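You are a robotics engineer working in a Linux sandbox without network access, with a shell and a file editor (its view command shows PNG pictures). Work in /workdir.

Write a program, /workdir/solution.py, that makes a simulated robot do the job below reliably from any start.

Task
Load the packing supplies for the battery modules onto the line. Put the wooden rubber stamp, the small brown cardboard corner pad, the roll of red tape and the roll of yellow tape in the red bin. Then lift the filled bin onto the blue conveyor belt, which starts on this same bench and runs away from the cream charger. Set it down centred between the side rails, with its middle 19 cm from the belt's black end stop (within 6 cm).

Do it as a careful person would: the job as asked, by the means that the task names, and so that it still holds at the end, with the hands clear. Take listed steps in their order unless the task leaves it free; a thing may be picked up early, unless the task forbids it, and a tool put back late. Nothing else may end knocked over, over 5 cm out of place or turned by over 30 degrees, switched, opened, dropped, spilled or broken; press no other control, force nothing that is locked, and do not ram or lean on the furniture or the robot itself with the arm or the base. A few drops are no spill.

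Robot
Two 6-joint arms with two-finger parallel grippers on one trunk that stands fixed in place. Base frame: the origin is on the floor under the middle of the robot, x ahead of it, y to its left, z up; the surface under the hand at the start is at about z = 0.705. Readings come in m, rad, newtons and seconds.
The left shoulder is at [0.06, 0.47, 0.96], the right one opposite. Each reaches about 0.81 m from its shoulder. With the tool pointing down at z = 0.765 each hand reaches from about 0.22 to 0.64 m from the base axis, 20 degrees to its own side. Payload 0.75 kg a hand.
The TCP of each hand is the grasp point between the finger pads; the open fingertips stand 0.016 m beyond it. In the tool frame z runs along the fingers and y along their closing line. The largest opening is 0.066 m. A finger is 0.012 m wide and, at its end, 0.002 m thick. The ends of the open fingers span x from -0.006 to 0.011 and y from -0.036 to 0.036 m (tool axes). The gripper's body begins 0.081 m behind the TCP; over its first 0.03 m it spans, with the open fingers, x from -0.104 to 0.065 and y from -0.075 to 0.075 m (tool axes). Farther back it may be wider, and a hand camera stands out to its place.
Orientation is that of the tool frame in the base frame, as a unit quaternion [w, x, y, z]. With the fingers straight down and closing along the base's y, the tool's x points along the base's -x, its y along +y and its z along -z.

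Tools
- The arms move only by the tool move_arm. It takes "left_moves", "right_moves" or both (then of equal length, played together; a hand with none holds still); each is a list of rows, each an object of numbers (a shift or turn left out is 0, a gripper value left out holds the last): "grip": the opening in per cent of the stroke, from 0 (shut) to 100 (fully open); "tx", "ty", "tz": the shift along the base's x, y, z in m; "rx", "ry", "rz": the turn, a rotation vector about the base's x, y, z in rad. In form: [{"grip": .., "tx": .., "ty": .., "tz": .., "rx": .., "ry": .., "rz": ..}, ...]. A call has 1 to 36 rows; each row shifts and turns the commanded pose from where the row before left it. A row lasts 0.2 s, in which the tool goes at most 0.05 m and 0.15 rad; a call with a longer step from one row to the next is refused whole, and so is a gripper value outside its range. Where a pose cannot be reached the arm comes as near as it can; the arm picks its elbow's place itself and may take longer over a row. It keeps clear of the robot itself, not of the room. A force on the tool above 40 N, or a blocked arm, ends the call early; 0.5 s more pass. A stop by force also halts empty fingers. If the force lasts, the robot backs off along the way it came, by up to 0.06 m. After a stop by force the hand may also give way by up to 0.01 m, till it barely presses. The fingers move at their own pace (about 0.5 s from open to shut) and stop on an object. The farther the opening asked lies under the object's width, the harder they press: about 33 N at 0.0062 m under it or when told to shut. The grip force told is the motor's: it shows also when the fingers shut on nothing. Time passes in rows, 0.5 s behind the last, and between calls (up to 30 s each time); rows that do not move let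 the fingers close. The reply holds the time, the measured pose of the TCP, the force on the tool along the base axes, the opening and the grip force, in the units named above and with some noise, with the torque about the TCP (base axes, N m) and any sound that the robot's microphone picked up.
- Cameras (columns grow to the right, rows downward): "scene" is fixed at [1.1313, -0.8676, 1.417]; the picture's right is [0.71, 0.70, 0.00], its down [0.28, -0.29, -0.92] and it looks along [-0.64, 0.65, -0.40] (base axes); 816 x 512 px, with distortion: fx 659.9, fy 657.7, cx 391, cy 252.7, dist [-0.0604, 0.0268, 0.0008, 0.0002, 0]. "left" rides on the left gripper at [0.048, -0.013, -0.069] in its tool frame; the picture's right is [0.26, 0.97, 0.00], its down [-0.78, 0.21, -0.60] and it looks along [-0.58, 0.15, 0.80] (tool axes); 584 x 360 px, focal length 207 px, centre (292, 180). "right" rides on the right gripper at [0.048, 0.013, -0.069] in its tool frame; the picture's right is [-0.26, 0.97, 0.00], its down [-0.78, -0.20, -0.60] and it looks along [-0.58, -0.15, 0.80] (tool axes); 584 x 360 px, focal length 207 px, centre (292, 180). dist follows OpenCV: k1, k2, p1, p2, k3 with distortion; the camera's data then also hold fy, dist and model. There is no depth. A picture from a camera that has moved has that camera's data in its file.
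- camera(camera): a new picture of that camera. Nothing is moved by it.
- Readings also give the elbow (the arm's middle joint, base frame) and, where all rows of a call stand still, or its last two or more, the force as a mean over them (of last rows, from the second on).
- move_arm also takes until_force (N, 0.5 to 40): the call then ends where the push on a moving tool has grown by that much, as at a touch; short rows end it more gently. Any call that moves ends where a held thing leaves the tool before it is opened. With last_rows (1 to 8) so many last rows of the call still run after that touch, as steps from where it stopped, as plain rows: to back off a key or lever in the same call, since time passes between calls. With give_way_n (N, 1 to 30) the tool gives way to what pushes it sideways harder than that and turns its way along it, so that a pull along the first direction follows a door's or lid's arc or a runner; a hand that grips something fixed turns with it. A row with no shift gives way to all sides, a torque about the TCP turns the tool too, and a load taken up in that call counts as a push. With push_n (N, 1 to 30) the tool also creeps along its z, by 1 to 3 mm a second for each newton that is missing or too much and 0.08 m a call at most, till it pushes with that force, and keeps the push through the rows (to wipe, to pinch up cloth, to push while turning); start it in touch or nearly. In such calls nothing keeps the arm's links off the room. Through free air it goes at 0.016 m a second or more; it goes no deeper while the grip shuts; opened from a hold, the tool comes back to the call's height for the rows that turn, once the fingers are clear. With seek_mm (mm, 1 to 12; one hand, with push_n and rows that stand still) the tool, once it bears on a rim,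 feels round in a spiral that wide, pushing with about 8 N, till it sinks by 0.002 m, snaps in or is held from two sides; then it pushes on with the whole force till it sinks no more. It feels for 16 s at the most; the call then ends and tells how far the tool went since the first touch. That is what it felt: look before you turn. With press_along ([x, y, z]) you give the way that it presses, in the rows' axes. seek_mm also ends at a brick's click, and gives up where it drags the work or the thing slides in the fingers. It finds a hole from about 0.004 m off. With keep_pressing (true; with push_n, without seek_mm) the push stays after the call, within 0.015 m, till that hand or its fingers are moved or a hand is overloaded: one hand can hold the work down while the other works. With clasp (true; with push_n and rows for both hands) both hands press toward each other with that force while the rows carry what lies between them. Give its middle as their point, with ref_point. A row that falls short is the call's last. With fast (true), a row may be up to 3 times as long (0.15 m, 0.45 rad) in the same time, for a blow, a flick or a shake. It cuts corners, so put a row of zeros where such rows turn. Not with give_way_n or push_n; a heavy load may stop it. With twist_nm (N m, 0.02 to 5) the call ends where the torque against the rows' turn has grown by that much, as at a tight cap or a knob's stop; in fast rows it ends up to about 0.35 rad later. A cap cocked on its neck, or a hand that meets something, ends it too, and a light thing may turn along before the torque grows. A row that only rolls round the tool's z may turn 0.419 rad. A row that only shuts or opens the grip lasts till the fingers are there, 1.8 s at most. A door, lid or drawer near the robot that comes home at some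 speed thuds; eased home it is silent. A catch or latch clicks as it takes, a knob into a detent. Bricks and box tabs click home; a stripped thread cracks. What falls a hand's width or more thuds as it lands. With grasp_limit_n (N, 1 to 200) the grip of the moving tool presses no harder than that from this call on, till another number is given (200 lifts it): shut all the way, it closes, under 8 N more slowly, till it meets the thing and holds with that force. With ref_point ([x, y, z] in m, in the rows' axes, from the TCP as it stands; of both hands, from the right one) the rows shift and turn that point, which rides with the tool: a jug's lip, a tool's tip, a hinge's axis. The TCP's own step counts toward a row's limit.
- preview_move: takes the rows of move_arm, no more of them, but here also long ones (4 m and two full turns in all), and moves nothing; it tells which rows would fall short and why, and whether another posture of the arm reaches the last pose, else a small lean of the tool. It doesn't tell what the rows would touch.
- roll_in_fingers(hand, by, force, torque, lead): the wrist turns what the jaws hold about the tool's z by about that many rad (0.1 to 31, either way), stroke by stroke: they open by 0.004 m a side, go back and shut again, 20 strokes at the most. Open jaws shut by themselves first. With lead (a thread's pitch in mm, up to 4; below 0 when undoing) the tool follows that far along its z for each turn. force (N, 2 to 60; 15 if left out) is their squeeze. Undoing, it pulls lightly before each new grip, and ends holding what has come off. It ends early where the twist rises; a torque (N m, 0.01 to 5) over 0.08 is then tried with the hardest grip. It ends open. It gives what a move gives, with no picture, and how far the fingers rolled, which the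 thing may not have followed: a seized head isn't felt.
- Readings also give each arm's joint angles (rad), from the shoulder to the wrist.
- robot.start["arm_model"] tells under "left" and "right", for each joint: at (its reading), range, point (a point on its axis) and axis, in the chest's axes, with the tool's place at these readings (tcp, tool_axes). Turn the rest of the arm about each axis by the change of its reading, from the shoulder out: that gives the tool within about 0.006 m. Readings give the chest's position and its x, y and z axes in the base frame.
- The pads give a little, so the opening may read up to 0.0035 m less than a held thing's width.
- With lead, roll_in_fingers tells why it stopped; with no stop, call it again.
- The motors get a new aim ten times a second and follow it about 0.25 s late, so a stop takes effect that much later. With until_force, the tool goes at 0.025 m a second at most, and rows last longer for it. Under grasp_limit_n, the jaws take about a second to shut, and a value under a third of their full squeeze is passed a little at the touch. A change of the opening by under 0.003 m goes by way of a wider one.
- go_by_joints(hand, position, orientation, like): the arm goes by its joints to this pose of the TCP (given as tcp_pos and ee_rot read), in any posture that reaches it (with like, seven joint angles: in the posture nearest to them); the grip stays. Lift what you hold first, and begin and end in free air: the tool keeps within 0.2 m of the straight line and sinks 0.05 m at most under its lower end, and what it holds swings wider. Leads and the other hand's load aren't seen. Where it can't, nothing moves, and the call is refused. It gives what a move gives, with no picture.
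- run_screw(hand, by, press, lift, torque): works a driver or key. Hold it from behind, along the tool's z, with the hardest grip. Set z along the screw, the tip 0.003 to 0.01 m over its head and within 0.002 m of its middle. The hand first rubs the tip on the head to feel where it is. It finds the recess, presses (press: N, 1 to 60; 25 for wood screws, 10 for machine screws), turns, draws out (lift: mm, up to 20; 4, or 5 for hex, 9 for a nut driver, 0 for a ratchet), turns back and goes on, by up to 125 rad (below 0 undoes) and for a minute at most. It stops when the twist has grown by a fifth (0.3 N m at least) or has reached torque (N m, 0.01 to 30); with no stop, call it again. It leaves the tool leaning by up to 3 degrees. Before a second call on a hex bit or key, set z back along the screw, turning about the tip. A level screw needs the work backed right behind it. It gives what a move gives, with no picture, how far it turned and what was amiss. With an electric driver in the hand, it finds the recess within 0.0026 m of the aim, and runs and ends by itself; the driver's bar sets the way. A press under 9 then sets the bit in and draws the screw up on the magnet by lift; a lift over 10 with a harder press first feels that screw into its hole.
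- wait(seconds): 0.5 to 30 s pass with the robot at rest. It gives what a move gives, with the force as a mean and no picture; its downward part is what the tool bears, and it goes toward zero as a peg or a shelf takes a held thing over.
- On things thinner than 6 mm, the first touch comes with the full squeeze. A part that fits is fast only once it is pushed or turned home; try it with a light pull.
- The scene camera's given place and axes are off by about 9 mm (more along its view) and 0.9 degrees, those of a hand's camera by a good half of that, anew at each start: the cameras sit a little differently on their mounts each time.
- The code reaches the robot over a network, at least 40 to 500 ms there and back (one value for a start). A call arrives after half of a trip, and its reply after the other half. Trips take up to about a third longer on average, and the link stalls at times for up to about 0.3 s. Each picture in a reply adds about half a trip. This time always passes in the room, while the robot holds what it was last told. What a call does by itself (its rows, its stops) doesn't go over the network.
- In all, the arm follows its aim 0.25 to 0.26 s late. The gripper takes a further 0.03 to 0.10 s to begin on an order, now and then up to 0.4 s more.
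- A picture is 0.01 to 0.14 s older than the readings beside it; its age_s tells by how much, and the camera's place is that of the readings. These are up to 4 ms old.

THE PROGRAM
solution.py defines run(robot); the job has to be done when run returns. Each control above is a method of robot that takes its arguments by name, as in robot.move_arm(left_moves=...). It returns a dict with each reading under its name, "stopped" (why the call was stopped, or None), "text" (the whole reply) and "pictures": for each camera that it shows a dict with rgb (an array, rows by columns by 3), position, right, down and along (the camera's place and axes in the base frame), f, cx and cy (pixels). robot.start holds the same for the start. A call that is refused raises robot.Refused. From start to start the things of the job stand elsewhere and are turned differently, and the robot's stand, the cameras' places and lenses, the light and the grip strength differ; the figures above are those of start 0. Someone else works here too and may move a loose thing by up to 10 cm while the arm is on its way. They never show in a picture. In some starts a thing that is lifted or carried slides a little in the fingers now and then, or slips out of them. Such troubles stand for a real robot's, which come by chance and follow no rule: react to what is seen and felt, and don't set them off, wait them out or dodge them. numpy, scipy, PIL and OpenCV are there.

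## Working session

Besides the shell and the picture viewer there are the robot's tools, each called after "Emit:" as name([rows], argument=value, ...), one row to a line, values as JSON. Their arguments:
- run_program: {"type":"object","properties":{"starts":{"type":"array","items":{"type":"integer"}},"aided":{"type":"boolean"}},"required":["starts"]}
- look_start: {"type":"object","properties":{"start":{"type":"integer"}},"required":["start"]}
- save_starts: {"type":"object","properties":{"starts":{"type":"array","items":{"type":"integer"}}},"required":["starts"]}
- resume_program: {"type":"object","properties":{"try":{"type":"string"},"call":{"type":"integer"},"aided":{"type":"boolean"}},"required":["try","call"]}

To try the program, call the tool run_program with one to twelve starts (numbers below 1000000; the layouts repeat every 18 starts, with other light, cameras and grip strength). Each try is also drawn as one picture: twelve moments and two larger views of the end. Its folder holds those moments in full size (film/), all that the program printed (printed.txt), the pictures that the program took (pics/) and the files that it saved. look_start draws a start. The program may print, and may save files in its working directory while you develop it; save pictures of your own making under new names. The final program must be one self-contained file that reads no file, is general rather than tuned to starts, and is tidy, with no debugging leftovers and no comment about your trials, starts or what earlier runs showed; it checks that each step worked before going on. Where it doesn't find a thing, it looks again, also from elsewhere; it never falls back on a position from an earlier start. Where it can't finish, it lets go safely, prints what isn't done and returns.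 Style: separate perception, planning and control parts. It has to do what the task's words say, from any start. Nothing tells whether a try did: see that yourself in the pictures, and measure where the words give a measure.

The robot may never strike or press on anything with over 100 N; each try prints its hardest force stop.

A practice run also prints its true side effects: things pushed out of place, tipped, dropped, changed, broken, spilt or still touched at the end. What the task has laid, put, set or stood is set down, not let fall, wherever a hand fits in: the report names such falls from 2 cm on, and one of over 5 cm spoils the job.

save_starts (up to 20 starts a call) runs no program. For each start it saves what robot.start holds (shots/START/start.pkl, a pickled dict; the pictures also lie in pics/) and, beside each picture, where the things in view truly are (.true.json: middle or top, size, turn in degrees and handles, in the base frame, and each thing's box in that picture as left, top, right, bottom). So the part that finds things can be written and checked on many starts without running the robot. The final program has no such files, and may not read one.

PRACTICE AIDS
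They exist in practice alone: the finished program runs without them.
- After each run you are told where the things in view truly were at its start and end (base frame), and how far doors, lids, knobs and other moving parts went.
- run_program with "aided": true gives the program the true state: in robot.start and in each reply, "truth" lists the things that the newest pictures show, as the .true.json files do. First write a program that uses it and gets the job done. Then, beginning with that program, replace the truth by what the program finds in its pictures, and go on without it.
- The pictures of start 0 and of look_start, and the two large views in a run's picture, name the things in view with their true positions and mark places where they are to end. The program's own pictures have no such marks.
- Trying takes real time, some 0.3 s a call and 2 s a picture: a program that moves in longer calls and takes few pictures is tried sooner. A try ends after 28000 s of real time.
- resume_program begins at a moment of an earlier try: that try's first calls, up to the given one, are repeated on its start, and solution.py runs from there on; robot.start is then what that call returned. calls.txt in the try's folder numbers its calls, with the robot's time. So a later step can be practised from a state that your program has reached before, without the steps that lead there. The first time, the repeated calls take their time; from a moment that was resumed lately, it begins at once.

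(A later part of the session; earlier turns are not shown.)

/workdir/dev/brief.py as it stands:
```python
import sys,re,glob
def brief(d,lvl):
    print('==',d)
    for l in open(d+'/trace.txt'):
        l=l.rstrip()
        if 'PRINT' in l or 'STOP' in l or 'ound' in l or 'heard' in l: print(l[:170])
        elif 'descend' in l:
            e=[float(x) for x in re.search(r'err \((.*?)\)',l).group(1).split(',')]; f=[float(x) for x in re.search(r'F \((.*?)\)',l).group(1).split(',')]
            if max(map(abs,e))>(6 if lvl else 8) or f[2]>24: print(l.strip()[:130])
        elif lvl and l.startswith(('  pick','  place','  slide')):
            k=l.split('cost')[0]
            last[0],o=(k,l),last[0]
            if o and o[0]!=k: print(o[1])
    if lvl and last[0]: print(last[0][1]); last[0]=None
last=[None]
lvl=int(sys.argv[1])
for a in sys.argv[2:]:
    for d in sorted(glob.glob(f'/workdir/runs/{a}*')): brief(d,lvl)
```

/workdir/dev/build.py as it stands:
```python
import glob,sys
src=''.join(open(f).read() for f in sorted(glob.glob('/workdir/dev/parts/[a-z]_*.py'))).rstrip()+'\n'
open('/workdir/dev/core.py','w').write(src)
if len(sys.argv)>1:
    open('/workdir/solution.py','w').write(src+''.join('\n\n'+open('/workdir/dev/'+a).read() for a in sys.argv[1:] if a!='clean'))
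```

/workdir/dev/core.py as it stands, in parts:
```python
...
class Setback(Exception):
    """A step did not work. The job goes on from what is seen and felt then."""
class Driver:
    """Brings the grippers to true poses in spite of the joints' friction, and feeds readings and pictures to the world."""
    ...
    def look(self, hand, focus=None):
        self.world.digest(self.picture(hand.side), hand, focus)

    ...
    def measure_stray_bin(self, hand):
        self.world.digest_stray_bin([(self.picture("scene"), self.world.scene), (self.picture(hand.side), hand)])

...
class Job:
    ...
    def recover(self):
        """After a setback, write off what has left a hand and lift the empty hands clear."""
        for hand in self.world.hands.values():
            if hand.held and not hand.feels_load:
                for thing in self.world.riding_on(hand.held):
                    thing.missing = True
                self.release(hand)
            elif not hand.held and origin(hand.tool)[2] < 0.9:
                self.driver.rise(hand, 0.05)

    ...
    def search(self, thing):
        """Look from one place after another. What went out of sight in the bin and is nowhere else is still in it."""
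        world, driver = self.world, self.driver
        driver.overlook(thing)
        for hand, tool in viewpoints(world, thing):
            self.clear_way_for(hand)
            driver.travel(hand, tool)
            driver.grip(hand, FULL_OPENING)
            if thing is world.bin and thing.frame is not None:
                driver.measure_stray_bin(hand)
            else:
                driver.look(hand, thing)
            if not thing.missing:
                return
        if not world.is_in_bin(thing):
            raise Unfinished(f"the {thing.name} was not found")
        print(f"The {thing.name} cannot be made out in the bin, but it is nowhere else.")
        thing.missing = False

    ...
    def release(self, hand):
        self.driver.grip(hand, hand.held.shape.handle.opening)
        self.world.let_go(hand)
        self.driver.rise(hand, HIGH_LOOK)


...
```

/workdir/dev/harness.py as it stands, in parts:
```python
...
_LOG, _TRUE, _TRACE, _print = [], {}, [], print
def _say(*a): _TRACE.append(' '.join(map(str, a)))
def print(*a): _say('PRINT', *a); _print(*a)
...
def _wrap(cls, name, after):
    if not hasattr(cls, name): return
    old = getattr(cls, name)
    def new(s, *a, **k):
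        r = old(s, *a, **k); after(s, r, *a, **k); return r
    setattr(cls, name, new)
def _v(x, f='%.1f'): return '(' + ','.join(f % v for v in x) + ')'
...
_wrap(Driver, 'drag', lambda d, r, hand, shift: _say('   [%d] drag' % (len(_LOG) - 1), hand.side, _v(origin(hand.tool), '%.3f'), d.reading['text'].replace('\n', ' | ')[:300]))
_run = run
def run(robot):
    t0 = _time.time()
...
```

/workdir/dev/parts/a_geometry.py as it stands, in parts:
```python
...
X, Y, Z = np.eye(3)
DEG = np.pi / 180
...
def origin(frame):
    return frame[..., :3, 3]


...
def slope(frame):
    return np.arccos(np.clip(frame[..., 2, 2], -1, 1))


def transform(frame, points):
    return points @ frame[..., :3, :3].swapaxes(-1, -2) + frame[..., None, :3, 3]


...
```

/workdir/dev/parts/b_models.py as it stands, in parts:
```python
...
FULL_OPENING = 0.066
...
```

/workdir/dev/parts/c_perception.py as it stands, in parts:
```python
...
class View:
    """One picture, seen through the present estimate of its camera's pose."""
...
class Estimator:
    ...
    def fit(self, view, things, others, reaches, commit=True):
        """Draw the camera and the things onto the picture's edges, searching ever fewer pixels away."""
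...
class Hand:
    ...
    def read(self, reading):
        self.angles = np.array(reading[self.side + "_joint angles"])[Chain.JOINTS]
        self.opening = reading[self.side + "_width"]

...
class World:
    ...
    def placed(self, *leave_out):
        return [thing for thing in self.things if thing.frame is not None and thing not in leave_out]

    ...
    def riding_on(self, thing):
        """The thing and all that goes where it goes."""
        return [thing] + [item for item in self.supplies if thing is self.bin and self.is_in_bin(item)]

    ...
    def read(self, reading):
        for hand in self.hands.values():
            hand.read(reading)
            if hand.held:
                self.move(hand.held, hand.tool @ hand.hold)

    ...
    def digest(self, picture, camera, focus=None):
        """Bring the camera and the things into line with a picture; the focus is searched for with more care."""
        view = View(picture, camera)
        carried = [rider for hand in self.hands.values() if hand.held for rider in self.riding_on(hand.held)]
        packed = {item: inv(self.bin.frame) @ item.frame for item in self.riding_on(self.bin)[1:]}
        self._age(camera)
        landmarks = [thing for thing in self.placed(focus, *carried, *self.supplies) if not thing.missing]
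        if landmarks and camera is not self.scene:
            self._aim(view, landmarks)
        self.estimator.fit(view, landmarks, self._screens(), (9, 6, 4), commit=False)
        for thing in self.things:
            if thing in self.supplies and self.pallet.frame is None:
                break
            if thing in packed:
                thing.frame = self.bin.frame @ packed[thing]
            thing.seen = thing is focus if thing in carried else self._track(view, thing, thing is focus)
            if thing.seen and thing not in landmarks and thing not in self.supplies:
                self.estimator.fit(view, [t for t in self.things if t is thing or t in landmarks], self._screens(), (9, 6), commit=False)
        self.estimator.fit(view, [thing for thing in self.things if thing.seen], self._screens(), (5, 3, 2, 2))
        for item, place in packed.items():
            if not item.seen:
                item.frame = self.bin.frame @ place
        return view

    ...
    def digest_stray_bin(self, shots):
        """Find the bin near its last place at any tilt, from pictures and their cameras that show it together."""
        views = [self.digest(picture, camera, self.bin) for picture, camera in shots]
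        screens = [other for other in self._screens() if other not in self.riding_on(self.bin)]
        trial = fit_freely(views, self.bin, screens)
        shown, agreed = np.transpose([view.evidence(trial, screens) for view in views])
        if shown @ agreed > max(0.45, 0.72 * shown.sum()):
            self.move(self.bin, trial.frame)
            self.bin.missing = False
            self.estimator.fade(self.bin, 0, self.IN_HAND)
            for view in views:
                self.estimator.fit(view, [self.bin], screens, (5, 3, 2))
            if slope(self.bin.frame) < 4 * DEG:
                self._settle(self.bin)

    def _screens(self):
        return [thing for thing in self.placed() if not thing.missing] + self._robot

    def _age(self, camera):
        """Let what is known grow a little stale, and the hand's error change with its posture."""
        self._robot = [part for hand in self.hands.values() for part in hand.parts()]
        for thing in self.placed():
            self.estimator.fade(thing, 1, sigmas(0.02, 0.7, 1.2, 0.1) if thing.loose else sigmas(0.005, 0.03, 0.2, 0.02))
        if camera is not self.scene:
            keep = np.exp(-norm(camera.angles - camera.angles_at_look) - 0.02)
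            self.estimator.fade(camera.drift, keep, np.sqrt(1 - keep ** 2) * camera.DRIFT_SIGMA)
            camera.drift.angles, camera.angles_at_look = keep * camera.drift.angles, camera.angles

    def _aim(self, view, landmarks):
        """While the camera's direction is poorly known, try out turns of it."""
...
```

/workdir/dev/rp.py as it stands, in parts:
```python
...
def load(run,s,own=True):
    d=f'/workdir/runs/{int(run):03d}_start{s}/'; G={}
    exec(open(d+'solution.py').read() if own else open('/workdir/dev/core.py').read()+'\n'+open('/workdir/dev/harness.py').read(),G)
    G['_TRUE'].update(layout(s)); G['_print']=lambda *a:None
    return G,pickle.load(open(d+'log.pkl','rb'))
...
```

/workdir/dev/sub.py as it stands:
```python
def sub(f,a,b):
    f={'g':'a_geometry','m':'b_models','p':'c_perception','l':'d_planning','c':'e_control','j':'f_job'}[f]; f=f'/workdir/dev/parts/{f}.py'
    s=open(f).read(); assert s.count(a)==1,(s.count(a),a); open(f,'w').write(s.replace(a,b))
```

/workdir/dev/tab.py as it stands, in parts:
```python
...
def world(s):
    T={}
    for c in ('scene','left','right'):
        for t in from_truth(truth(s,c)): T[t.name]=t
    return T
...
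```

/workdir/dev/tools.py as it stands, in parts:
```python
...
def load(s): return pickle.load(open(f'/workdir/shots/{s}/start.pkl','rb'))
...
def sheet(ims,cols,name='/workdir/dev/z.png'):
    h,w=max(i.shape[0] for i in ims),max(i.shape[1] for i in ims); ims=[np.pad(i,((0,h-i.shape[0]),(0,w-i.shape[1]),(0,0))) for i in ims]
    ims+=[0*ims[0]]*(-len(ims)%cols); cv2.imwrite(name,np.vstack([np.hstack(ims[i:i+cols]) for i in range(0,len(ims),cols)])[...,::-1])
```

View /workdir/dev/z.png

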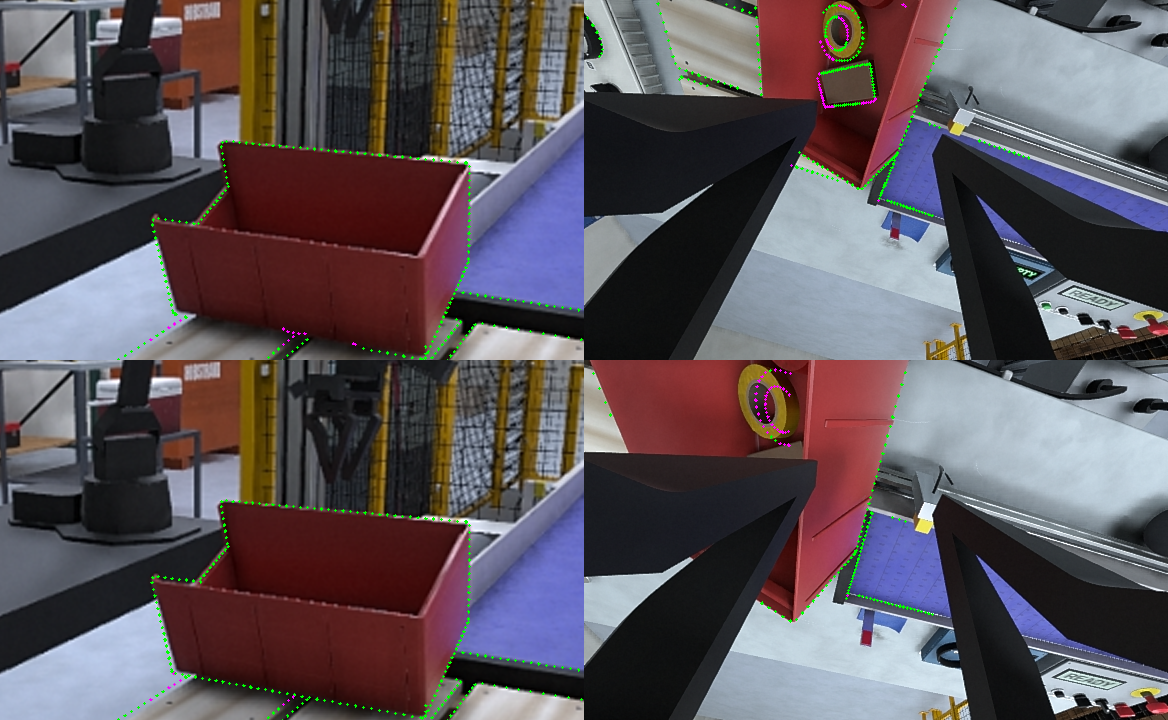

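```bash
cd /workdir/dev; export OMP_NUM_THREADS=1; python - <<'E'
from sub import sub
sub('p','''        view = View(picture, camera)
        carried = [rider for hand in self.hands.values() if hand.held for rider in self.riding_on(hand.held)]
        packed = {item: inv(self.bin.frame) @ item.frame for item in self.riding_on(self.bin)[1:]}
        self._age(camera)
        landmarks = [thing for thing in self.placed(focus, *carried, *self.supplies) if not thing.missing]
        if landmarks and camera is not self.scene:
            self._aim(view, landmarks)
        self.estimator.fit(view, landmarks, self._screens(), (9, 6, 4), commit=False)
''','''        carried = [rider for hand in self.hands.values() if hand.held for rider in self.riding_on(hand.held)]
        packed = {item: inv(self.bin.frame) @ item.frame for item in self.riding_on(self.bin)[1:]}
        landmarks = [thing for thing in self.placed(focus, *carried, *self.supplies) if not thing.missing]
        view = self._orient(picture, camera, landmarks, commit=False)
''')
sub('p','''        views = [self.digest(picture, camera, self.bin) for picture, camera in shots]
''','''        views = [self._orient(picture, camera, [thing for thing in self.placed() if not thing.loose]) for picture, camera in shots]
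''')
sub('p','''    def _age(self, camera):''','''    def _orient(self, picture, camera, landmarks, commit=True):
        """A view of the picture, with its camera brought into line with the landmarks."""
        view = View(picture, camera)
        self._age(camera)
        if landmarks and camera is not self.scene:
            self._aim(view, landmarks)
        self.estimator.fit(view, landmarks, self._screens(), (9, 6, 4), commit)
        return view

    def _age(self, camera):''')
sub('j','''                for thing in self.world.riding_on(hand.held):
                    thing.missing = True
                self.release(hand)
''','''                fallen = self.world.riding_on(hand.held)
                for thing in fallen:
                    thing.missing = True
                self.release(hand)
                if self.world.bin in fallen:
                    self.driver.measure_stray_bin(hand)
''')
sub('j','''            if thing is world.bin and thing.frame is not None:
                driver.measure_stray_bin(hand)
            else:
                driver.look(hand, thing)
''','''            driver.look(hand, thing)
            if thing is world.bin and thing.frame is not None:
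                driver.measure_stray_bin(hand)
''')
s=open('harness.py').read()
s=s.replace("_run = run\n","""_wrap(World, 'digest_stray_bin', lambda w, r, shots: _say('PRINT stray bin', w.bin.missing, _v(transform(w.bin.frame, 0.06 * Z[None])[0], '%.3f'), 'tilt %.0f' % (slope(w.bin.frame) / DEG), [(t['centre'], t.get('tilt')) for t in _LOG[-1][2].get('truth', []) if 'bin' in t['name'] and 'centre' in t]))
_run = run
""")
open('harness.py','w').write(s)
open('drops.py','w').write('''
_old_play, _DROP = Driver.play, dict(rng=None, n=0)
def _play(d, hand, rows, **o):
    if _DROP['rng'] is None: _DROP['rng'] = np.random.default_rng(int(d.robot.start['pictures']['scene']['rgb'].sum()))
    rng, way = _DROP['rng'], sum(abs(r.get(k, 0)) for r in rows for k in ('tx', 'ty', 'tz'))
    if hand.held and way > 0.06 and _DROP['n'] < 3 and rng.random() < (0.16 if hand.held is d.world.bin else 0.12):
        _DROP['n'] += 1
        _old_play(d, hand, rows[:rng.integers(1, len(rows) + 1)])
        print('DROP', hand.held.name, 'call', len(_LOG), _v(origin(hand.held.frame), '%.3f'))
        _old_play(d, hand, [{'grip': 100 * hand.held.shape.handle.opening / FULL_OPENING}, {}, {}])
        _old_play(d, hand, [{'grip': 0}])
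        raise Setback('let go on purpose')
    _old_play(d, hand, rows, **o)
Driver.play = _play
''')
E
python build.py harness.py; python t15.py | cut -c1-120
```

```text
7s False [[0.477 0.177 0.854]] -89.17906245635828 [ 0.006 -0.334  0.942] 19.538129572875025 [(np.float64(0.7672413793103
  plan 10.50210069668136 [ 0.476  0.243  0.904  0.826 14.538  0.052]
7s False [[0.477 0.175 0.856]] -89.1465613463935 [ 0.005 -0.324  0.946] 18.901870682726617 [(np.float64(1.0), np.float64
  plan 10.449793831002285 [ 0.476  0.243  0.905  0.853 13.902 -0.002]
7s False [[0.477 0.175 0.856]] -89.23582539570796 [ 0.005 -0.321  0.947] 18.730045353120886 [(np.float64(1.0), np.float6
  plan 10.522275864115429 [ 0.476  0.243  0.905  0.768 13.73   7.042]
7s False [[0.476 0.179 0.854]] -89.57588326747036 [ 0.001 -0.34   0.94 ] 19.880342406960747 [(np.float64(0.7124463519313
  plan 10.435493646637493 [ 0.476  0.245  0.904  0.416 14.88  -0.083]
```

Emit:
resume_program(try="011_start16", call=0, aided=true)

```text
refused: call: 1 to 358 in that try
```

```bash
cd /workdir/dev; export OMP_NUM_THREADS=1; python build.py harness.py; ls ../runs | tail -3
```

```text
011_start4
011_start6
011_start7
```

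Emit:
run_program(starts=[16], aided=true)

```text
start 16: the program ran to its end; ended at 756 s after 300 calls; force stops 0; side effects: none; picture: runs/012_start16/film.png
truly, at the start (base frame, m): rubber stamp middle [0.41, -0.136, 0.81], turned 26.0 degrees; reject bin top [0.473, 0.11, 0.775], turned -156.0 degrees; insulating tape middle [0.499, -0.13, 0.78], turned 90.0 degrees; insulating tape middle [0.437, -0.315, 0.714], turned 72.0 degrees; cardboard corner pad middle [0.428, -0.218, 0.714], turned -173.0 degrees; reject bin middle [0.473, 0.11, 0.831], turned -156.0 degrees; conveyor loading spot top [0.665, 0.47, 0.76], turned 90.0 degrees
truly, at the end (base frame, m): rubber stamp middle [0.691, 0.373, 0.803], turned 61.0 degrees; insulating tape middle [0.703, 0.458, 0.773], turned 166.0 degrees; cardboard corner pad middle [0.666, 0.522, 0.773], turned 29.0 degrees; reject bin middle [0.663, 0.462, 0.82], turned 0.0 degrees
truly, parts that move: sprung contact pin slides from 0 (shut) to 3 (open) mm: -0 at the start, -0 to -0 on the way, -0 at the end; charger switch turns from -45 (shut) to 45 (open) degrees: -45 at the start, -45 to -45 on the way, -45 at the end
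Setback: the corner pad has moved.
Setback: the hand did not get down to the red tape.
calls 301 real 1332 s cpu 186
```

```bash
cd /workdir/dev; export OMP_NUM_THREADS=1; grep -n "did not get down" -B12 -A12 ../runs/012_start16/trace.txt | cut -c1-165; python build.py harness.py drops.py
```

```text
214-  pick red tape left cost 1.3 gap 14 (-20,-14,21)
215-  pick red tape left cost 1.3 gap 14 (-20,-14,21)
216-   [192] travel right (0.23,-0.51,1,-60,0,0) err (2.0,-2.1,-3.1) (0.1,0.4,-0.6) F (11,-2,2)
217-   [193] travel left (0.374,-0.00822,0.883,-58.6,0.00187,-9.99) err (3.3,-0.6,0.5) (-0.1,-0.2,-0.4) F (2,-3,5)
218-   [194] grip left 0.036 -> 0.0362 0 N
219-   [195] look left red tape: bin(-1,7,-0;1) pal(2,6,-0;1) red(2,4,1;-0) yel(4,5,0;-0)
220-  pick red tape left cost 1.3 gap 11 (-20,-14,21)
221-   [196] approach left (0.375,-0.00827,0.828,-58.4,0.0143,-10) err (1.2,-0.4,3.4) (-0.2,-0.1,0.5) F (2,-3,6)
222-   [197] look left red tape: bin(-1,7,-0;1) pal(2,6,-0;1) red(2,4,1;0) yel(4,5,0;-0)
223-   [201] approach left (0.375,-0.00761,0.815,-61.2,0.0375,-10) err (-2.0,5.9,-4.4) (1.0,0.2,0.3) F (3,-4,3)
224-   [202] approach left (0.375,-0.00761,0.793,-61.2,0.0375,-10) err (3.3,-5.7,7.5) (-1.0,-0.5,-0.1) F (-10,16,4)
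225-   [202] descend left (0.375,-0.00761,0.793,-61.2,0.0375,-10) err (3.3,-5.7,7.5) (-1.0,-0.5,-0.1) F (-10,16,4)
226:PRINT Setback: the hand did not get down to the red tape.
227-  pick red tape left cost 1.0 gap 14 (-20,-14,21)
228-  pick red tape left cost 1.0 gap 14 (-20,-14,21)
229-   [204] travel left (0.375,-0.00761,0.883,-61.2,0.0375,-10) err (-1.3,1.2,-2.3) (0.2,0.1,-0.2) F (7,-9,-5)
230-   [205] grip left 0.036 -> 0.0362 0 N
231-   [206] look left red tape: bin(0,6,-0;1) pal(2,6,-0;1) red(2,3,1;0) yel(4,5,0;-0)
232-  pick red tape left cost 1.0 gap 13 (-20,-14,21)
233-   [207] approach left (0.375,-0.00795,0.828,-60.9,0.0403,-10) err (0.9,-1.1,1.5) (-0.3,-0.3,0.1) F (4,-3,6)
234-   [208] look left red tape: bin(0,6,-0;1) pal(2,6,-0;1) red(3,3,1;0) yel(5,4,0;-0)
235-   [210] approach left (0.375,-0.00776,0.815,-61.9,0.0518,-10) err (0.6,-0.8,0.4) (0.0,-0.1,0.1) F (-8,12,4)
236-   [211] approach left (0.375,-0.00776,0.793,-61.9,0.0518,-10) err (-0.3,0.7,-1.9) (-0.1,0.1,-0.1) F (2,-3,5)
237-   [212] descend left (0.375,-0.00776,0.793,-61.9,0.0518,-10) err (1.7,0.2,-0.3) (0.1,-0.2,0.5) F (1,3,-8)
238-   [213] grip left 0.000 -> 0.0135 26 N
```

Emit:
run_program(starts=[18,19,21,22,23,24], aided=true)

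```text
start 18: the program ran to its end; ended at 987 s after 354 calls; force stops 0; side effects: none; picture: runs/013_start18/film.png
truly, at the start (base frame, m): rubber stamp middle [0.332, -0.115, 0.81], turned 90.0 degrees; reject bin top [0.427, 0.098, 0.775], turned -131.0 degrees; insulating tape middle [0.422, -0.13, 0.78], turned 90.0 degrees; insulating tape middle [0.305, -0.353, 0.714], turned 38.0 degrees; cardboard corner pad middle [0.461, -0.211, 0.714], turned -171.0 degrees; reject bin middle [0.427, 0.098, 0.831], turned -131.0 degrees; conveyor loading spot top [0.465, 0.47, 0.76], turned 90.0 degrees; small wooden pallet middle [0.482, 0.04, 0.738], turned 90.0 degrees; charger switch middle [0.525, -0.34, 0.769], turned to -45.0 degrees (shut -45.0, open 45.0)
truly, at the end (base frame, m): rubber stamp middle [0.503, 0.376, 0.803], turned 135.0 degrees; reject bin top [0.472, 0.463, 0.764], turned 1.0 degrees; insulating tape middle [0.516, 0.429, 0.782], turned 127.0 degrees; insulating tape middle [0.44, 0.399, 0.773], turned -160.0 degrees; cardboard corner pad middle [0.463, 0.509, 0.773], turned 152.0 degrees; reject bin middle [0.472, 0.463, 0.82], turned 1.0 degrees; conveyor loading spot top [0.465, 0.47, 0.76], turned 90.0 degrees; charger switch middle [0.525, -0.34, 0.769], turned to -45.0 degrees (shut -45.0, open 45.0); rag middle [0.68, 0.39, 0.708], its own corners [[0.743, 0.327, 0.706], [0.744, 0.332, 0.708], [0.74, 0.332, 0.709], [0.737, 0.328, 0.711]], 27% lying open
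truly, parts that move: charger switch turns from -45 (shut) to 45 (open) degrees: -45 at the start, -45 to -45 on the way, -45 at the end; sprung contact pin slides from 0 (shut) to 3 (open) mm: -0 at the start, -0 to -0 on the way, -0 at the end; kitchen scale tare button slides from 0 (shut) to 2 (open) mm: -0 at the start, -0 to -0 on the way, -0 at the end
DROP rubber stamp call 58 (0.329,0.118,0.837)
Setback: let go on purpose.
Setback: the rubber stamp is not where it was.
Setback: the rubber stamp is not where it was.
Setback: the corner pad is not where it was.
DROP red tape call 230 (0.319,-0.019,0.917)
Setback: let go on purpose.
DROP red tape call 253 (0.333,0.029,0.917)
Setback: let go on purpose.
calls 355 real 1859 s cpu 279

start 19: the program ran to its end; ended at 639 s after 279 calls; force stops 0; side effects: insulating tape was dropped, not set down; insulating tape was let fall 11 cm into its place; picture: runs/013_start19/film.png
truly, at the start (base frame, m): rubber stamp middle [0.406, -0.112, 0.81], turned -56.0 degrees; reject bin top [0.496, 0.073, 0.775], turned -70.0 degrees; insulating tape middle [0.513, -0.13, 0.78], turned 90.0 degrees; insulating tape middle [0.347, -0.226, 0.714], turned 28.0 degrees; cardboard corner pad middle [0.619, -0.226, 0.714], turned 21.0 degrees; reject bin middle [0.496, 0.073, 0.831], turned -70.0 degrees; conveyor loading spot top [0.565, 0.47, 0.76], turned 90.0 degrees
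truly, at the end (base frame, m): rubber stamp middle [0.603, 0.373, 0.803], turned -30.0 degrees; insulating tape middle [0.59, 0.45, 0.773], turned 179.0 degrees; insulating tape middle [0.53, 0.388, 0.773], turned -134.0 degrees; cardboard corner pad middle [0.575, 0.52, 0.773], turned -150.0 degrees; reject bin middle [0.565, 0.459, 0.82], turned 0.0 degrees; sprung contact pin middle [0.515, -0.37, 0.754], slid to -0.0 (shut 0.0, open 0.003)
truly, parts that move: charger switch turns from -45 (shut) to 45 (open) degrees: -45 at the start, -45 to -45 on the way, -45 at the end; kitchen scale tare button slides from 0 (shut) to 2 (open) mm: -0 at the start, -0 to -0 on the way, -0 at the end; sprung contact pin slides from 0 (shut) to 3 (open) mm: -0 at the start, -0 to -0 on the way, -0 at the end
Setback: the corner pad has moved.
Setback: the corner pad is not where it was.
DROP red tape call 150 (0.418,0.181,0.811)
Setback: let go on purpose.
DROP yellow tape call 235 (0.479,0.120,0.896)
Setback: let go on purpose.
DROP red bin call 257 (0.525,0.148,0.814)
Setback: let go on purpose.
calls 280 real 1321 s cpu 186

start 21: the program ran to its end; ended at 647 s after 280 calls; force stops 0; side effects: none; picture: runs/013_start21/film.png
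truly, at the start (base frame, m): rubber stamp middle [0.376, -0.123, 0.81], turned 134.0 degrees; reject bin top [0.441, 0.116, 0.775], turned -72.0 degrees; insulating tape middle [0.459, -0.13, 0.78], turned 90.0 degrees; insulating tape middle [0.325, -0.333, 0.714], turned 11.0 degrees; cardboard corner pad middle [0.502, -0.233, 0.714], turned 180.0 degrees; reject bin middle [0.441, 0.116, 0.831], turned -72.0 degrees; conveyor loading spot top [0.515, 0.47, 0.76], turned 90.0 degrees; small wooden pallet middle [0.519, 0.04, 0.738], turned 90.0 degrees; charger switch middle [0.575, -0.34, 0.769], turned to -45.0 degrees (shut -45.0, open 45.0)
truly, at the end (base frame, m): rubber stamp middle [0.56, 0.378, 0.803], turned -180.0 degrees; reject bin top [0.522, 0.462, 0.764], turned 0.0 degrees; insulating tape middle [0.544, 0.439, 0.773], turned 178.0 degrees; insulating tape middle [0.483, 0.391, 0.773], turned -82.0 degrees; cardboard corner pad middle [0.519, 0.524, 0.773], turned 30.0 degrees; reject bin middle [0.522, 0.462, 0.82], turned 0.0 degrees; conveyor loading spot top [0.515, 0.47, 0.76], turned 90.0 degrees; sprung contact pin middle [0.465, -0.37, 0.754], slid to -0.0 (shut 0.0, open 0.003)
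truly, parts that move: charger switch turns from -45 (shut) to 45 (open) degrees: -45 at the start, -45 to -45 on the way, -45 at the end; sprung contact pin slides from 0 (shut) to 3 (open) mm: -0 at the start, -0 to -0 on the way, -0 at the end; kitchen scale tare button slides from 0 (shut) to 2 (open) mm: -0 at the start, -0 to -0 on the way, -0 at the end
DROP corner pad call 107 (0.387,-0.053,0.826)
Setback: let go on purpose.
DROP corner pad call 127 (0.408,-0.019,0.917)
Setback: let go on purpose.
calls 281 real 1312 s cpu 206

start 22: the program ran to its end; ended at 1024 s after 368 calls; force stops 0; side effects: stamp was dropped, not set down; rubber stamp was let fall 14 cm into its place; picture: runs/013_start22/film.png
truly, at the start (base frame, m): rubber stamp middle [0.362, 0.006, 0.81], turned -64.0 degrees; insulating tape middle [0.453, -0.13, 0.78], turned 90.0 degrees; insulating tape middle [0.302, -0.314, 0.714], turned -58.0 degrees; cardboard corner pad middle [0.449, -0.217, 0.714], turned 31.0 degrees; reject bin middle [0.544, 0.097, 0.831], turned -20.0 degrees; conveyor loading spot top [0.515, 0.47, 0.76], turned 90.0 degrees; small wooden pallet middle [0.513, 0.04, 0.738], turned 90.0 degrees; charger switch middle [0.575, -0.34, 0.769], turned to -45.0 degrees (shut -45.0, open 45.0)
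truly, at the end (base frame, m): rubber stamp middle [0.368, 0.003, 0.793], turned 98.0 degrees; insulating tape middle [0.453, -0.13, 0.78], turned 90.0 degrees; insulating tape middle [0.302, -0.314, 0.714], turned -58.0 degrees; cardboard corner pad middle [0.35, -0.075, 0.78], turned 136.0 degrees; reject bin middle [0.444, 0.146, 0.831], turned -91.0 degrees; conveyor loading spot top [0.515, 0.47, 0.76], turned 90.0 degrees
truly, parts that move: charger switch turns from -45 (shut) to 45 (open) degrees: -45 at the start, -45 to -45 on the way, -45 at the end; sprung contact pin slides from 0 (shut) to 3 (open) mm: -0 at the start, -0 to -0 on the way, -0 at the end; kitchen scale tare button slides from 0 (shut) to 2 (open) mm: -0 at the start, -0 to -0 on the way, -0 at the end
DROP red bin call 28 (0.546,0.108,0.809)
Setback: let go on purpose.
Setback: the left arm was stopped in row 5 (left hand): the held thing left the tool; the commanded pose is now the measured one.
DROP rubber stamp call 75 (0.365,0.055,0.919)
Setback: let go on purpose.
Setback: the rubber stamp is not where it was.
Setback: the rubber stamp is not where it was.
Setback: the rubber stamp is not where it was.
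Setback: the rubber stamp is not where it was.
Setback: the rubber stamp is not where it was.
Setback: the rubber stamp is not where it was.
Not finished, as the rubber stamp was not found: the rubber stamp is not in the bin, the corner pad is not in the bin, the red tape is not in the bin, the yellow tape is not in the bin, the filled bin is not in its place on the conveyor.
calls 369 real 1686 s cpu 257

start 23: the program ran to its end; ended at 712 s after 301 calls; force stops 0; side effects: none; picture: runs/013_start23/film.png
truly, at the start (base frame, m): rubber stamp middle [0.398, -0.093, 0.81], turned 155.0 degrees; reject bin top [0.503, 0.068, 0.775], turned -107.0 degrees; insulating tape middle [0.496, -0.13, 0.78], turned 90.0 degrees; insulating tape middle [0.287, -0.253, 0.714], turned -90.0 degrees; cardboard corner pad middle [0.655, -0.277, 0.714], turned 23.0 degrees; reject bin middle [0.503, 0.068, 0.831], turned -107.0 degrees; conveyor loading spot top [0.465, 0.47, 0.76], turned 90.0 degrees; small wooden pallet middle [0.556, 0.04, 0.738], turned 90.0 degrees
truly, at the end (base frame, m): rubber stamp middle [0.515, 0.377, 0.803], turned -180.0 degrees; reject bin top [0.476, 0.462, 0.764], turned 0.0 degrees; insulating tape middle [0.498, 0.441, 0.773], turned 175.0 degrees; insulating tape middle [0.437, 0.39, 0.773], turned 97.0 degrees; cardboard corner pad middle [0.475, 0.523, 0.773], turned -151.0 degrees; reject bin middle [0.476, 0.462, 0.82], turned 0.0 degrees; conveyor loading spot top [0.465, 0.47, 0.76], turned 90.0 degrees; charger switch middle [0.525, -0.34, 0.769], turned to -45.0 degrees (shut -45.0, open 45.0)
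truly, parts that move: charger switch turns from -45 (shut) to 45 (open) degrees: -45 at the start, -45 to -45 on the way, -45 at the end; kitchen scale tare button slides from 0 (shut) to 2 (open) mm: -0 at the start, -0 to -0 on the way, -0 at the end; sprung contact pin slides from 0 (shut) to 3 (open) mm: -0 at the start, -0 to -0 on the way, -0 at the end
DROP rubber stamp call 53 (0.410,0.119,0.921)
Setback: let go on purpose.
Setback: the red tape is not where it was.
DROP red tape call 150 (0.423,0.189,0.877)
Setback: let go on purpose.
The red tape cannot be made out in the bin, but it is nowhere else.
calls 302 real 1390 s cpu 169

start 24: the program ran to its end; ended at 565 s after 251 calls; force stops 0; side effects: none; picture: runs/013_start24/film.png
truly, at the start (base frame, m): rubber stamp middle [0.382, -0.102, 0.81], turned -69.0 degrees; reject bin top [0.441, 0.099, 0.775], turned 105.0 degrees; insulating tape middle [0.466, -0.13, 0.78], turned 90.0 degrees; insulating tape middle [0.303, -0.236, 0.714], turned -134.0 degrees; cardboard corner pad middle [0.57, -0.236, 0.714], turned -23.0 degrees; reject bin middle [0.441, 0.099, 0.831], turned 105.0 degrees; conveyor loading spot top [0.465, 0.47, 0.76], turned 90.0 degrees
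truly, at the end (base frame, m): rubber stamp middle [0.504, 0.396, 0.803], turned -61.0 degrees; reject bin top [0.468, 0.468, 0.764], turned -179.0 degrees; insulating tape middle [0.503, 0.47, 0.773], turned 140.0 degrees; insulating tape middle [0.434, 0.409, 0.773], turned 156.0 degrees; cardboard corner pad middle [0.478, 0.531, 0.773], turned -149.0 degrees; reject bin middle [0.468, 0.468, 0.82], turned -179.0 degrees; conveyor loading spot top [0.465, 0.47, 0.76], turned 90.0 degrees; charger switch middle [0.525, -0.34, 0.769], turned to -45.0 degrees (shut -45.0, open 45.0); rag middle [0.68, 0.39, 0.708], its own corners [[0.743, 0.326, 0.706], [0.744, 0.332, 0.708], [0.74, 0.332, 0.709], [0.737, 0.328, 0.711]], 27% lying open
truly, parts that move: charger switch turns from -45 (shut) to 45 (open) degrees: -45 at the start, -45 to -45 on the way, -45 at the end; kitchen scale tare button slides from 0 (shut) to 2 (open) mm: -0 at the start, -0 to -0 on the way, -0 at the end
DROP yellow tape call 149 (0.457,-0.118,0.800)
Setback: let go on purpose.
DROP yellow tape call 171 (0.359,-0.063,0.810)
Setback: let go on purpose.
DROP yellow tape call 191 (0.357,-0.062,0.847)
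Setback: let go on purpose.
calls 252 real 1180 s cpu 156
```

```bash
cd /workdir/dev; export OMP_NUM_THREADS=1; python brief.py 0 013_start23 013_start18; grep -n "DROP" -A7 ../runs/013_start23/trace.txt | cut -c1-150; grep -n "DROP rubber" -A22 ../runs/013_start22/trace.txt | grep -v "grip" | cut -c1-150; grep "stray\|STOP" ../runs/013_*/trace.txt | cut -c1-200
python - <<'E'
import pickle,cv2,numpy as np
from tools import sheet
ims=[]
for s,calls in((22,range(78,100)),(18,range(60,80))):
    log=pickle.load(open(f'../runs/013_start{s}/log.pkl','rb'))
    c=[i for i in calls if log[i][0]=='camera' and log[i][1]['camera']!='scene'][:3]; print(c)
    ims+=[log[i][2]['pictures'][log[i][1]['camera']]['rgb'] for i in c]
    print([t for t in log[c[-1]][2]['truth'] if 'stamp' in t['name']])
sheet(ims,3)
E
```

```text
== /workdir/runs/013_start23
PRINT DROP rubber stamp call 53 (0.410,0.119,0.921)
   [53] heard: thud
PRINT Setback: let go on purpose.
PRINT Setback: the red tape is not where it was.
PRINT DROP red tape call 150 (0.423,0.189,0.877)
   [150] heard: thud
PRINT Setback: let go on purpose.
PRINT The red tape cannot be made out in the bin, but it is nowhere else.
== /workdir/runs/013_start18
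PRINT DROP rubber stamp call 58 (0.329,0.118,0.837)
PRINT Setback: let go on purpose.
PRINT Setback: the rubber stamp is not where it was.
PRINT Setback: the rubber stamp is not where it was.
PRINT Setback: the corner pad is not where it was.
PRINT DROP red tape call 230 (0.319,-0.019,0.917)
   [230] heard: thud
PRINT Setback: let go on purpose.
PRINT DROP red tape call 253 (0.333,0.029,0.917)
   [253] heard: thud
PRINT Setback: let go on purpose.
[316] descend left (0.396,0.102,0.793,-106,0.0182,-29.7) err (4.5,-2.9,12.7) (-1.1,-0.8,0.8) F (4,1,16)
67:PRINT DROP rubber stamp call 53 (0.410,0.119,0.921)
68-   [53] heard: thud
69-PRINT Setback: let go on purpose.
70-   [55] grip left 0.056 -> 0.0557 0 N
71-   [57] look scene rubber stamp: bin(7,3,-1;-1) pal(12,2,-1;-0) con(11,1,1;-0) cha(10,-0,0;-0) sta(10,5,0;-0) pad(11,-1,-0;0) red(8,2,-1;0) yel(10,
72-   [58] travel left (0.41,0.115,1,-45.4,0,0) err (-0.7,-0.8,2.8) (0.2,-0.1,-0.4) F (20,-20,7)
73-   [59] grip left 0.066 -> 0.0658 0 N
74-   [60] look left rubber stamp: bin(5,3,-1;-0) pal(12,2,-1;-0) con(12,1,1;-0) sta(10,3,-0;3) pad(11,-1,-0;0) red(9,-0,-0;0) yel(10,1,0;-0)
--
177:PRINT DROP red tape call 150 (0.423,0.189,0.877)
178-   [150] heard: thud
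179-PRINT Setback: let go on purpose.
180-   [152] grip left 0.036 -> 0.0360 0 N
181-   [154] look scene red tape: bin(8,1,0;-1) pal(11,-1,-1;-0) con(12,-1,2;-0) cha(8,-3,0;-0) sta(14,3,3;2) red? yel(8,-1,-0;-0)
182-   [155] travel left (0.422,0.189,1,-37.7,0,0) err (-1.2,0.3,4.1) (-0.1,0.2,-0.0) F (-10,7,-3)
183-   [156] grip left 0.066 -> 0.0659 0 N
184-   [157] look left red tape: bin(7,2,0;-0) pal(11,-1,-1;-0) con(12,-1,2;-0) sta(10,2,2;3) pad(19,-1,-2;0) red?
94:PRINT DROP rubber stamp call 75 (0.365,0.055,0.919)
95-PRINT Setback: let go on purpose.
97-   [79] look scene rubber stamp: bin(2,6,-1;1) pal(7,4,-1;1) con(2,2,3;1) cha(17,0,1;1) sta(-9,8,18;-161) pad(8,1,-2;0) red(10,-4,1;-0) yel(8,2,-0;
98-   [80] travel left (0.343,0.0354,0.998,-56.9,0,0) err (-0.9,0.6,2.4) (0.0,0.2,-0.3) F (2,-5,7)
100-   [82] look left rubber stamp: bin(3,5,-1;1) pal(7,3,-1;1) cha(17,0,1;1) sta(63,-148,18;-20) pad(10,1,-2;0) yel(8,2,-0;0)
101-  pick rubber stamp left cost inf gap -18 (-2,1,24)
102-  pick corner pad right cost 18.0 gap -2 (-31,5,26)
103-  slide corner pad right cost 12.6 [-0.08 -0.04  0.  ]
104-  slide corner pad right cost 12.6 [-0.08 -0.04  0.  ]
105-   [83] travel left (0.38,0.44,1.03,7.95e-16,0,0) err (0.5,-0.7,0.1) (-0.2,0.1,0.4) F (13,-2,2)
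106-   [85] travel right (0.458,-0.215,0.828,106,-0.0624,-9.92) err (2.8,1.7,1.5) (-0.2,-0.3,0.5) F (4,2,6)
108-   [87] look right corner pad: pad(10,2,-2;1)
109-  slide corner pad right cost 12.1 [-0.08 -0.04  0.  ]
110-   [88] approach right (0.458,-0.215,0.773,107,-0.0687,-9.92) err (2.0,-1.1,1.2) (-0.3,0.2,-0.2) F (3,1,5)
111-   [89] look right corner pad: pad(8,1,-2;1)
112-   [90] approach right (0.457,-0.215,0.743,107,-0.0834,-9.92) err (-0.1,0.8,-0.4) (0.1,-0.3,-0.0) F (3,1,5)
114-   [93] look right corner pad: pad(6,-1,-2;1)
115-  pick rubber stamp left cost inf gap -18 (-2,1,24)
116-  pick corner pad right cost 7.7 gap 11 (-29,2,26)
../runs/013_start22/trace.txt:   [35] STOP time: 91.4 | left_tcp_pos: [0.463, 0.2428, 0.9454] | left_ee_rot: [0.15, -0.197, 0.964, -0.097] | left_ft_force: [-4.9, 1.3, 0.1] | left_moment: [0.12, 0.16,
../runs/013_start22/trace.txt:PRINT stray bin False (0.482,0.142,0.841) tilt 4 [([0.477, 0.138, 0.839], 3)]
[82, 87, 89]
[{'name': 'rubber stamp', 'centre': [0.369, 0.001, 0.793], 'size': [0.062, 0.032, 0.078], 'yaw': 99.0, 'tilt': 108, 'foot_top_z': [0.752, 0.835], 'handles': [[0.372, -0.02, 0.787]]}]
[66, 69, 72]
[{'name': 'rubber stamp', 'centre': [0.327, 0.117, 0.814], 'size': [0.062, 0.032, 0.078], 'yaw': 42.0, 'tilt': 0, 'foot_top_z': [0.775, 0.853], 'handles': [[0.327, 0.117, 0.836]]}]
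```

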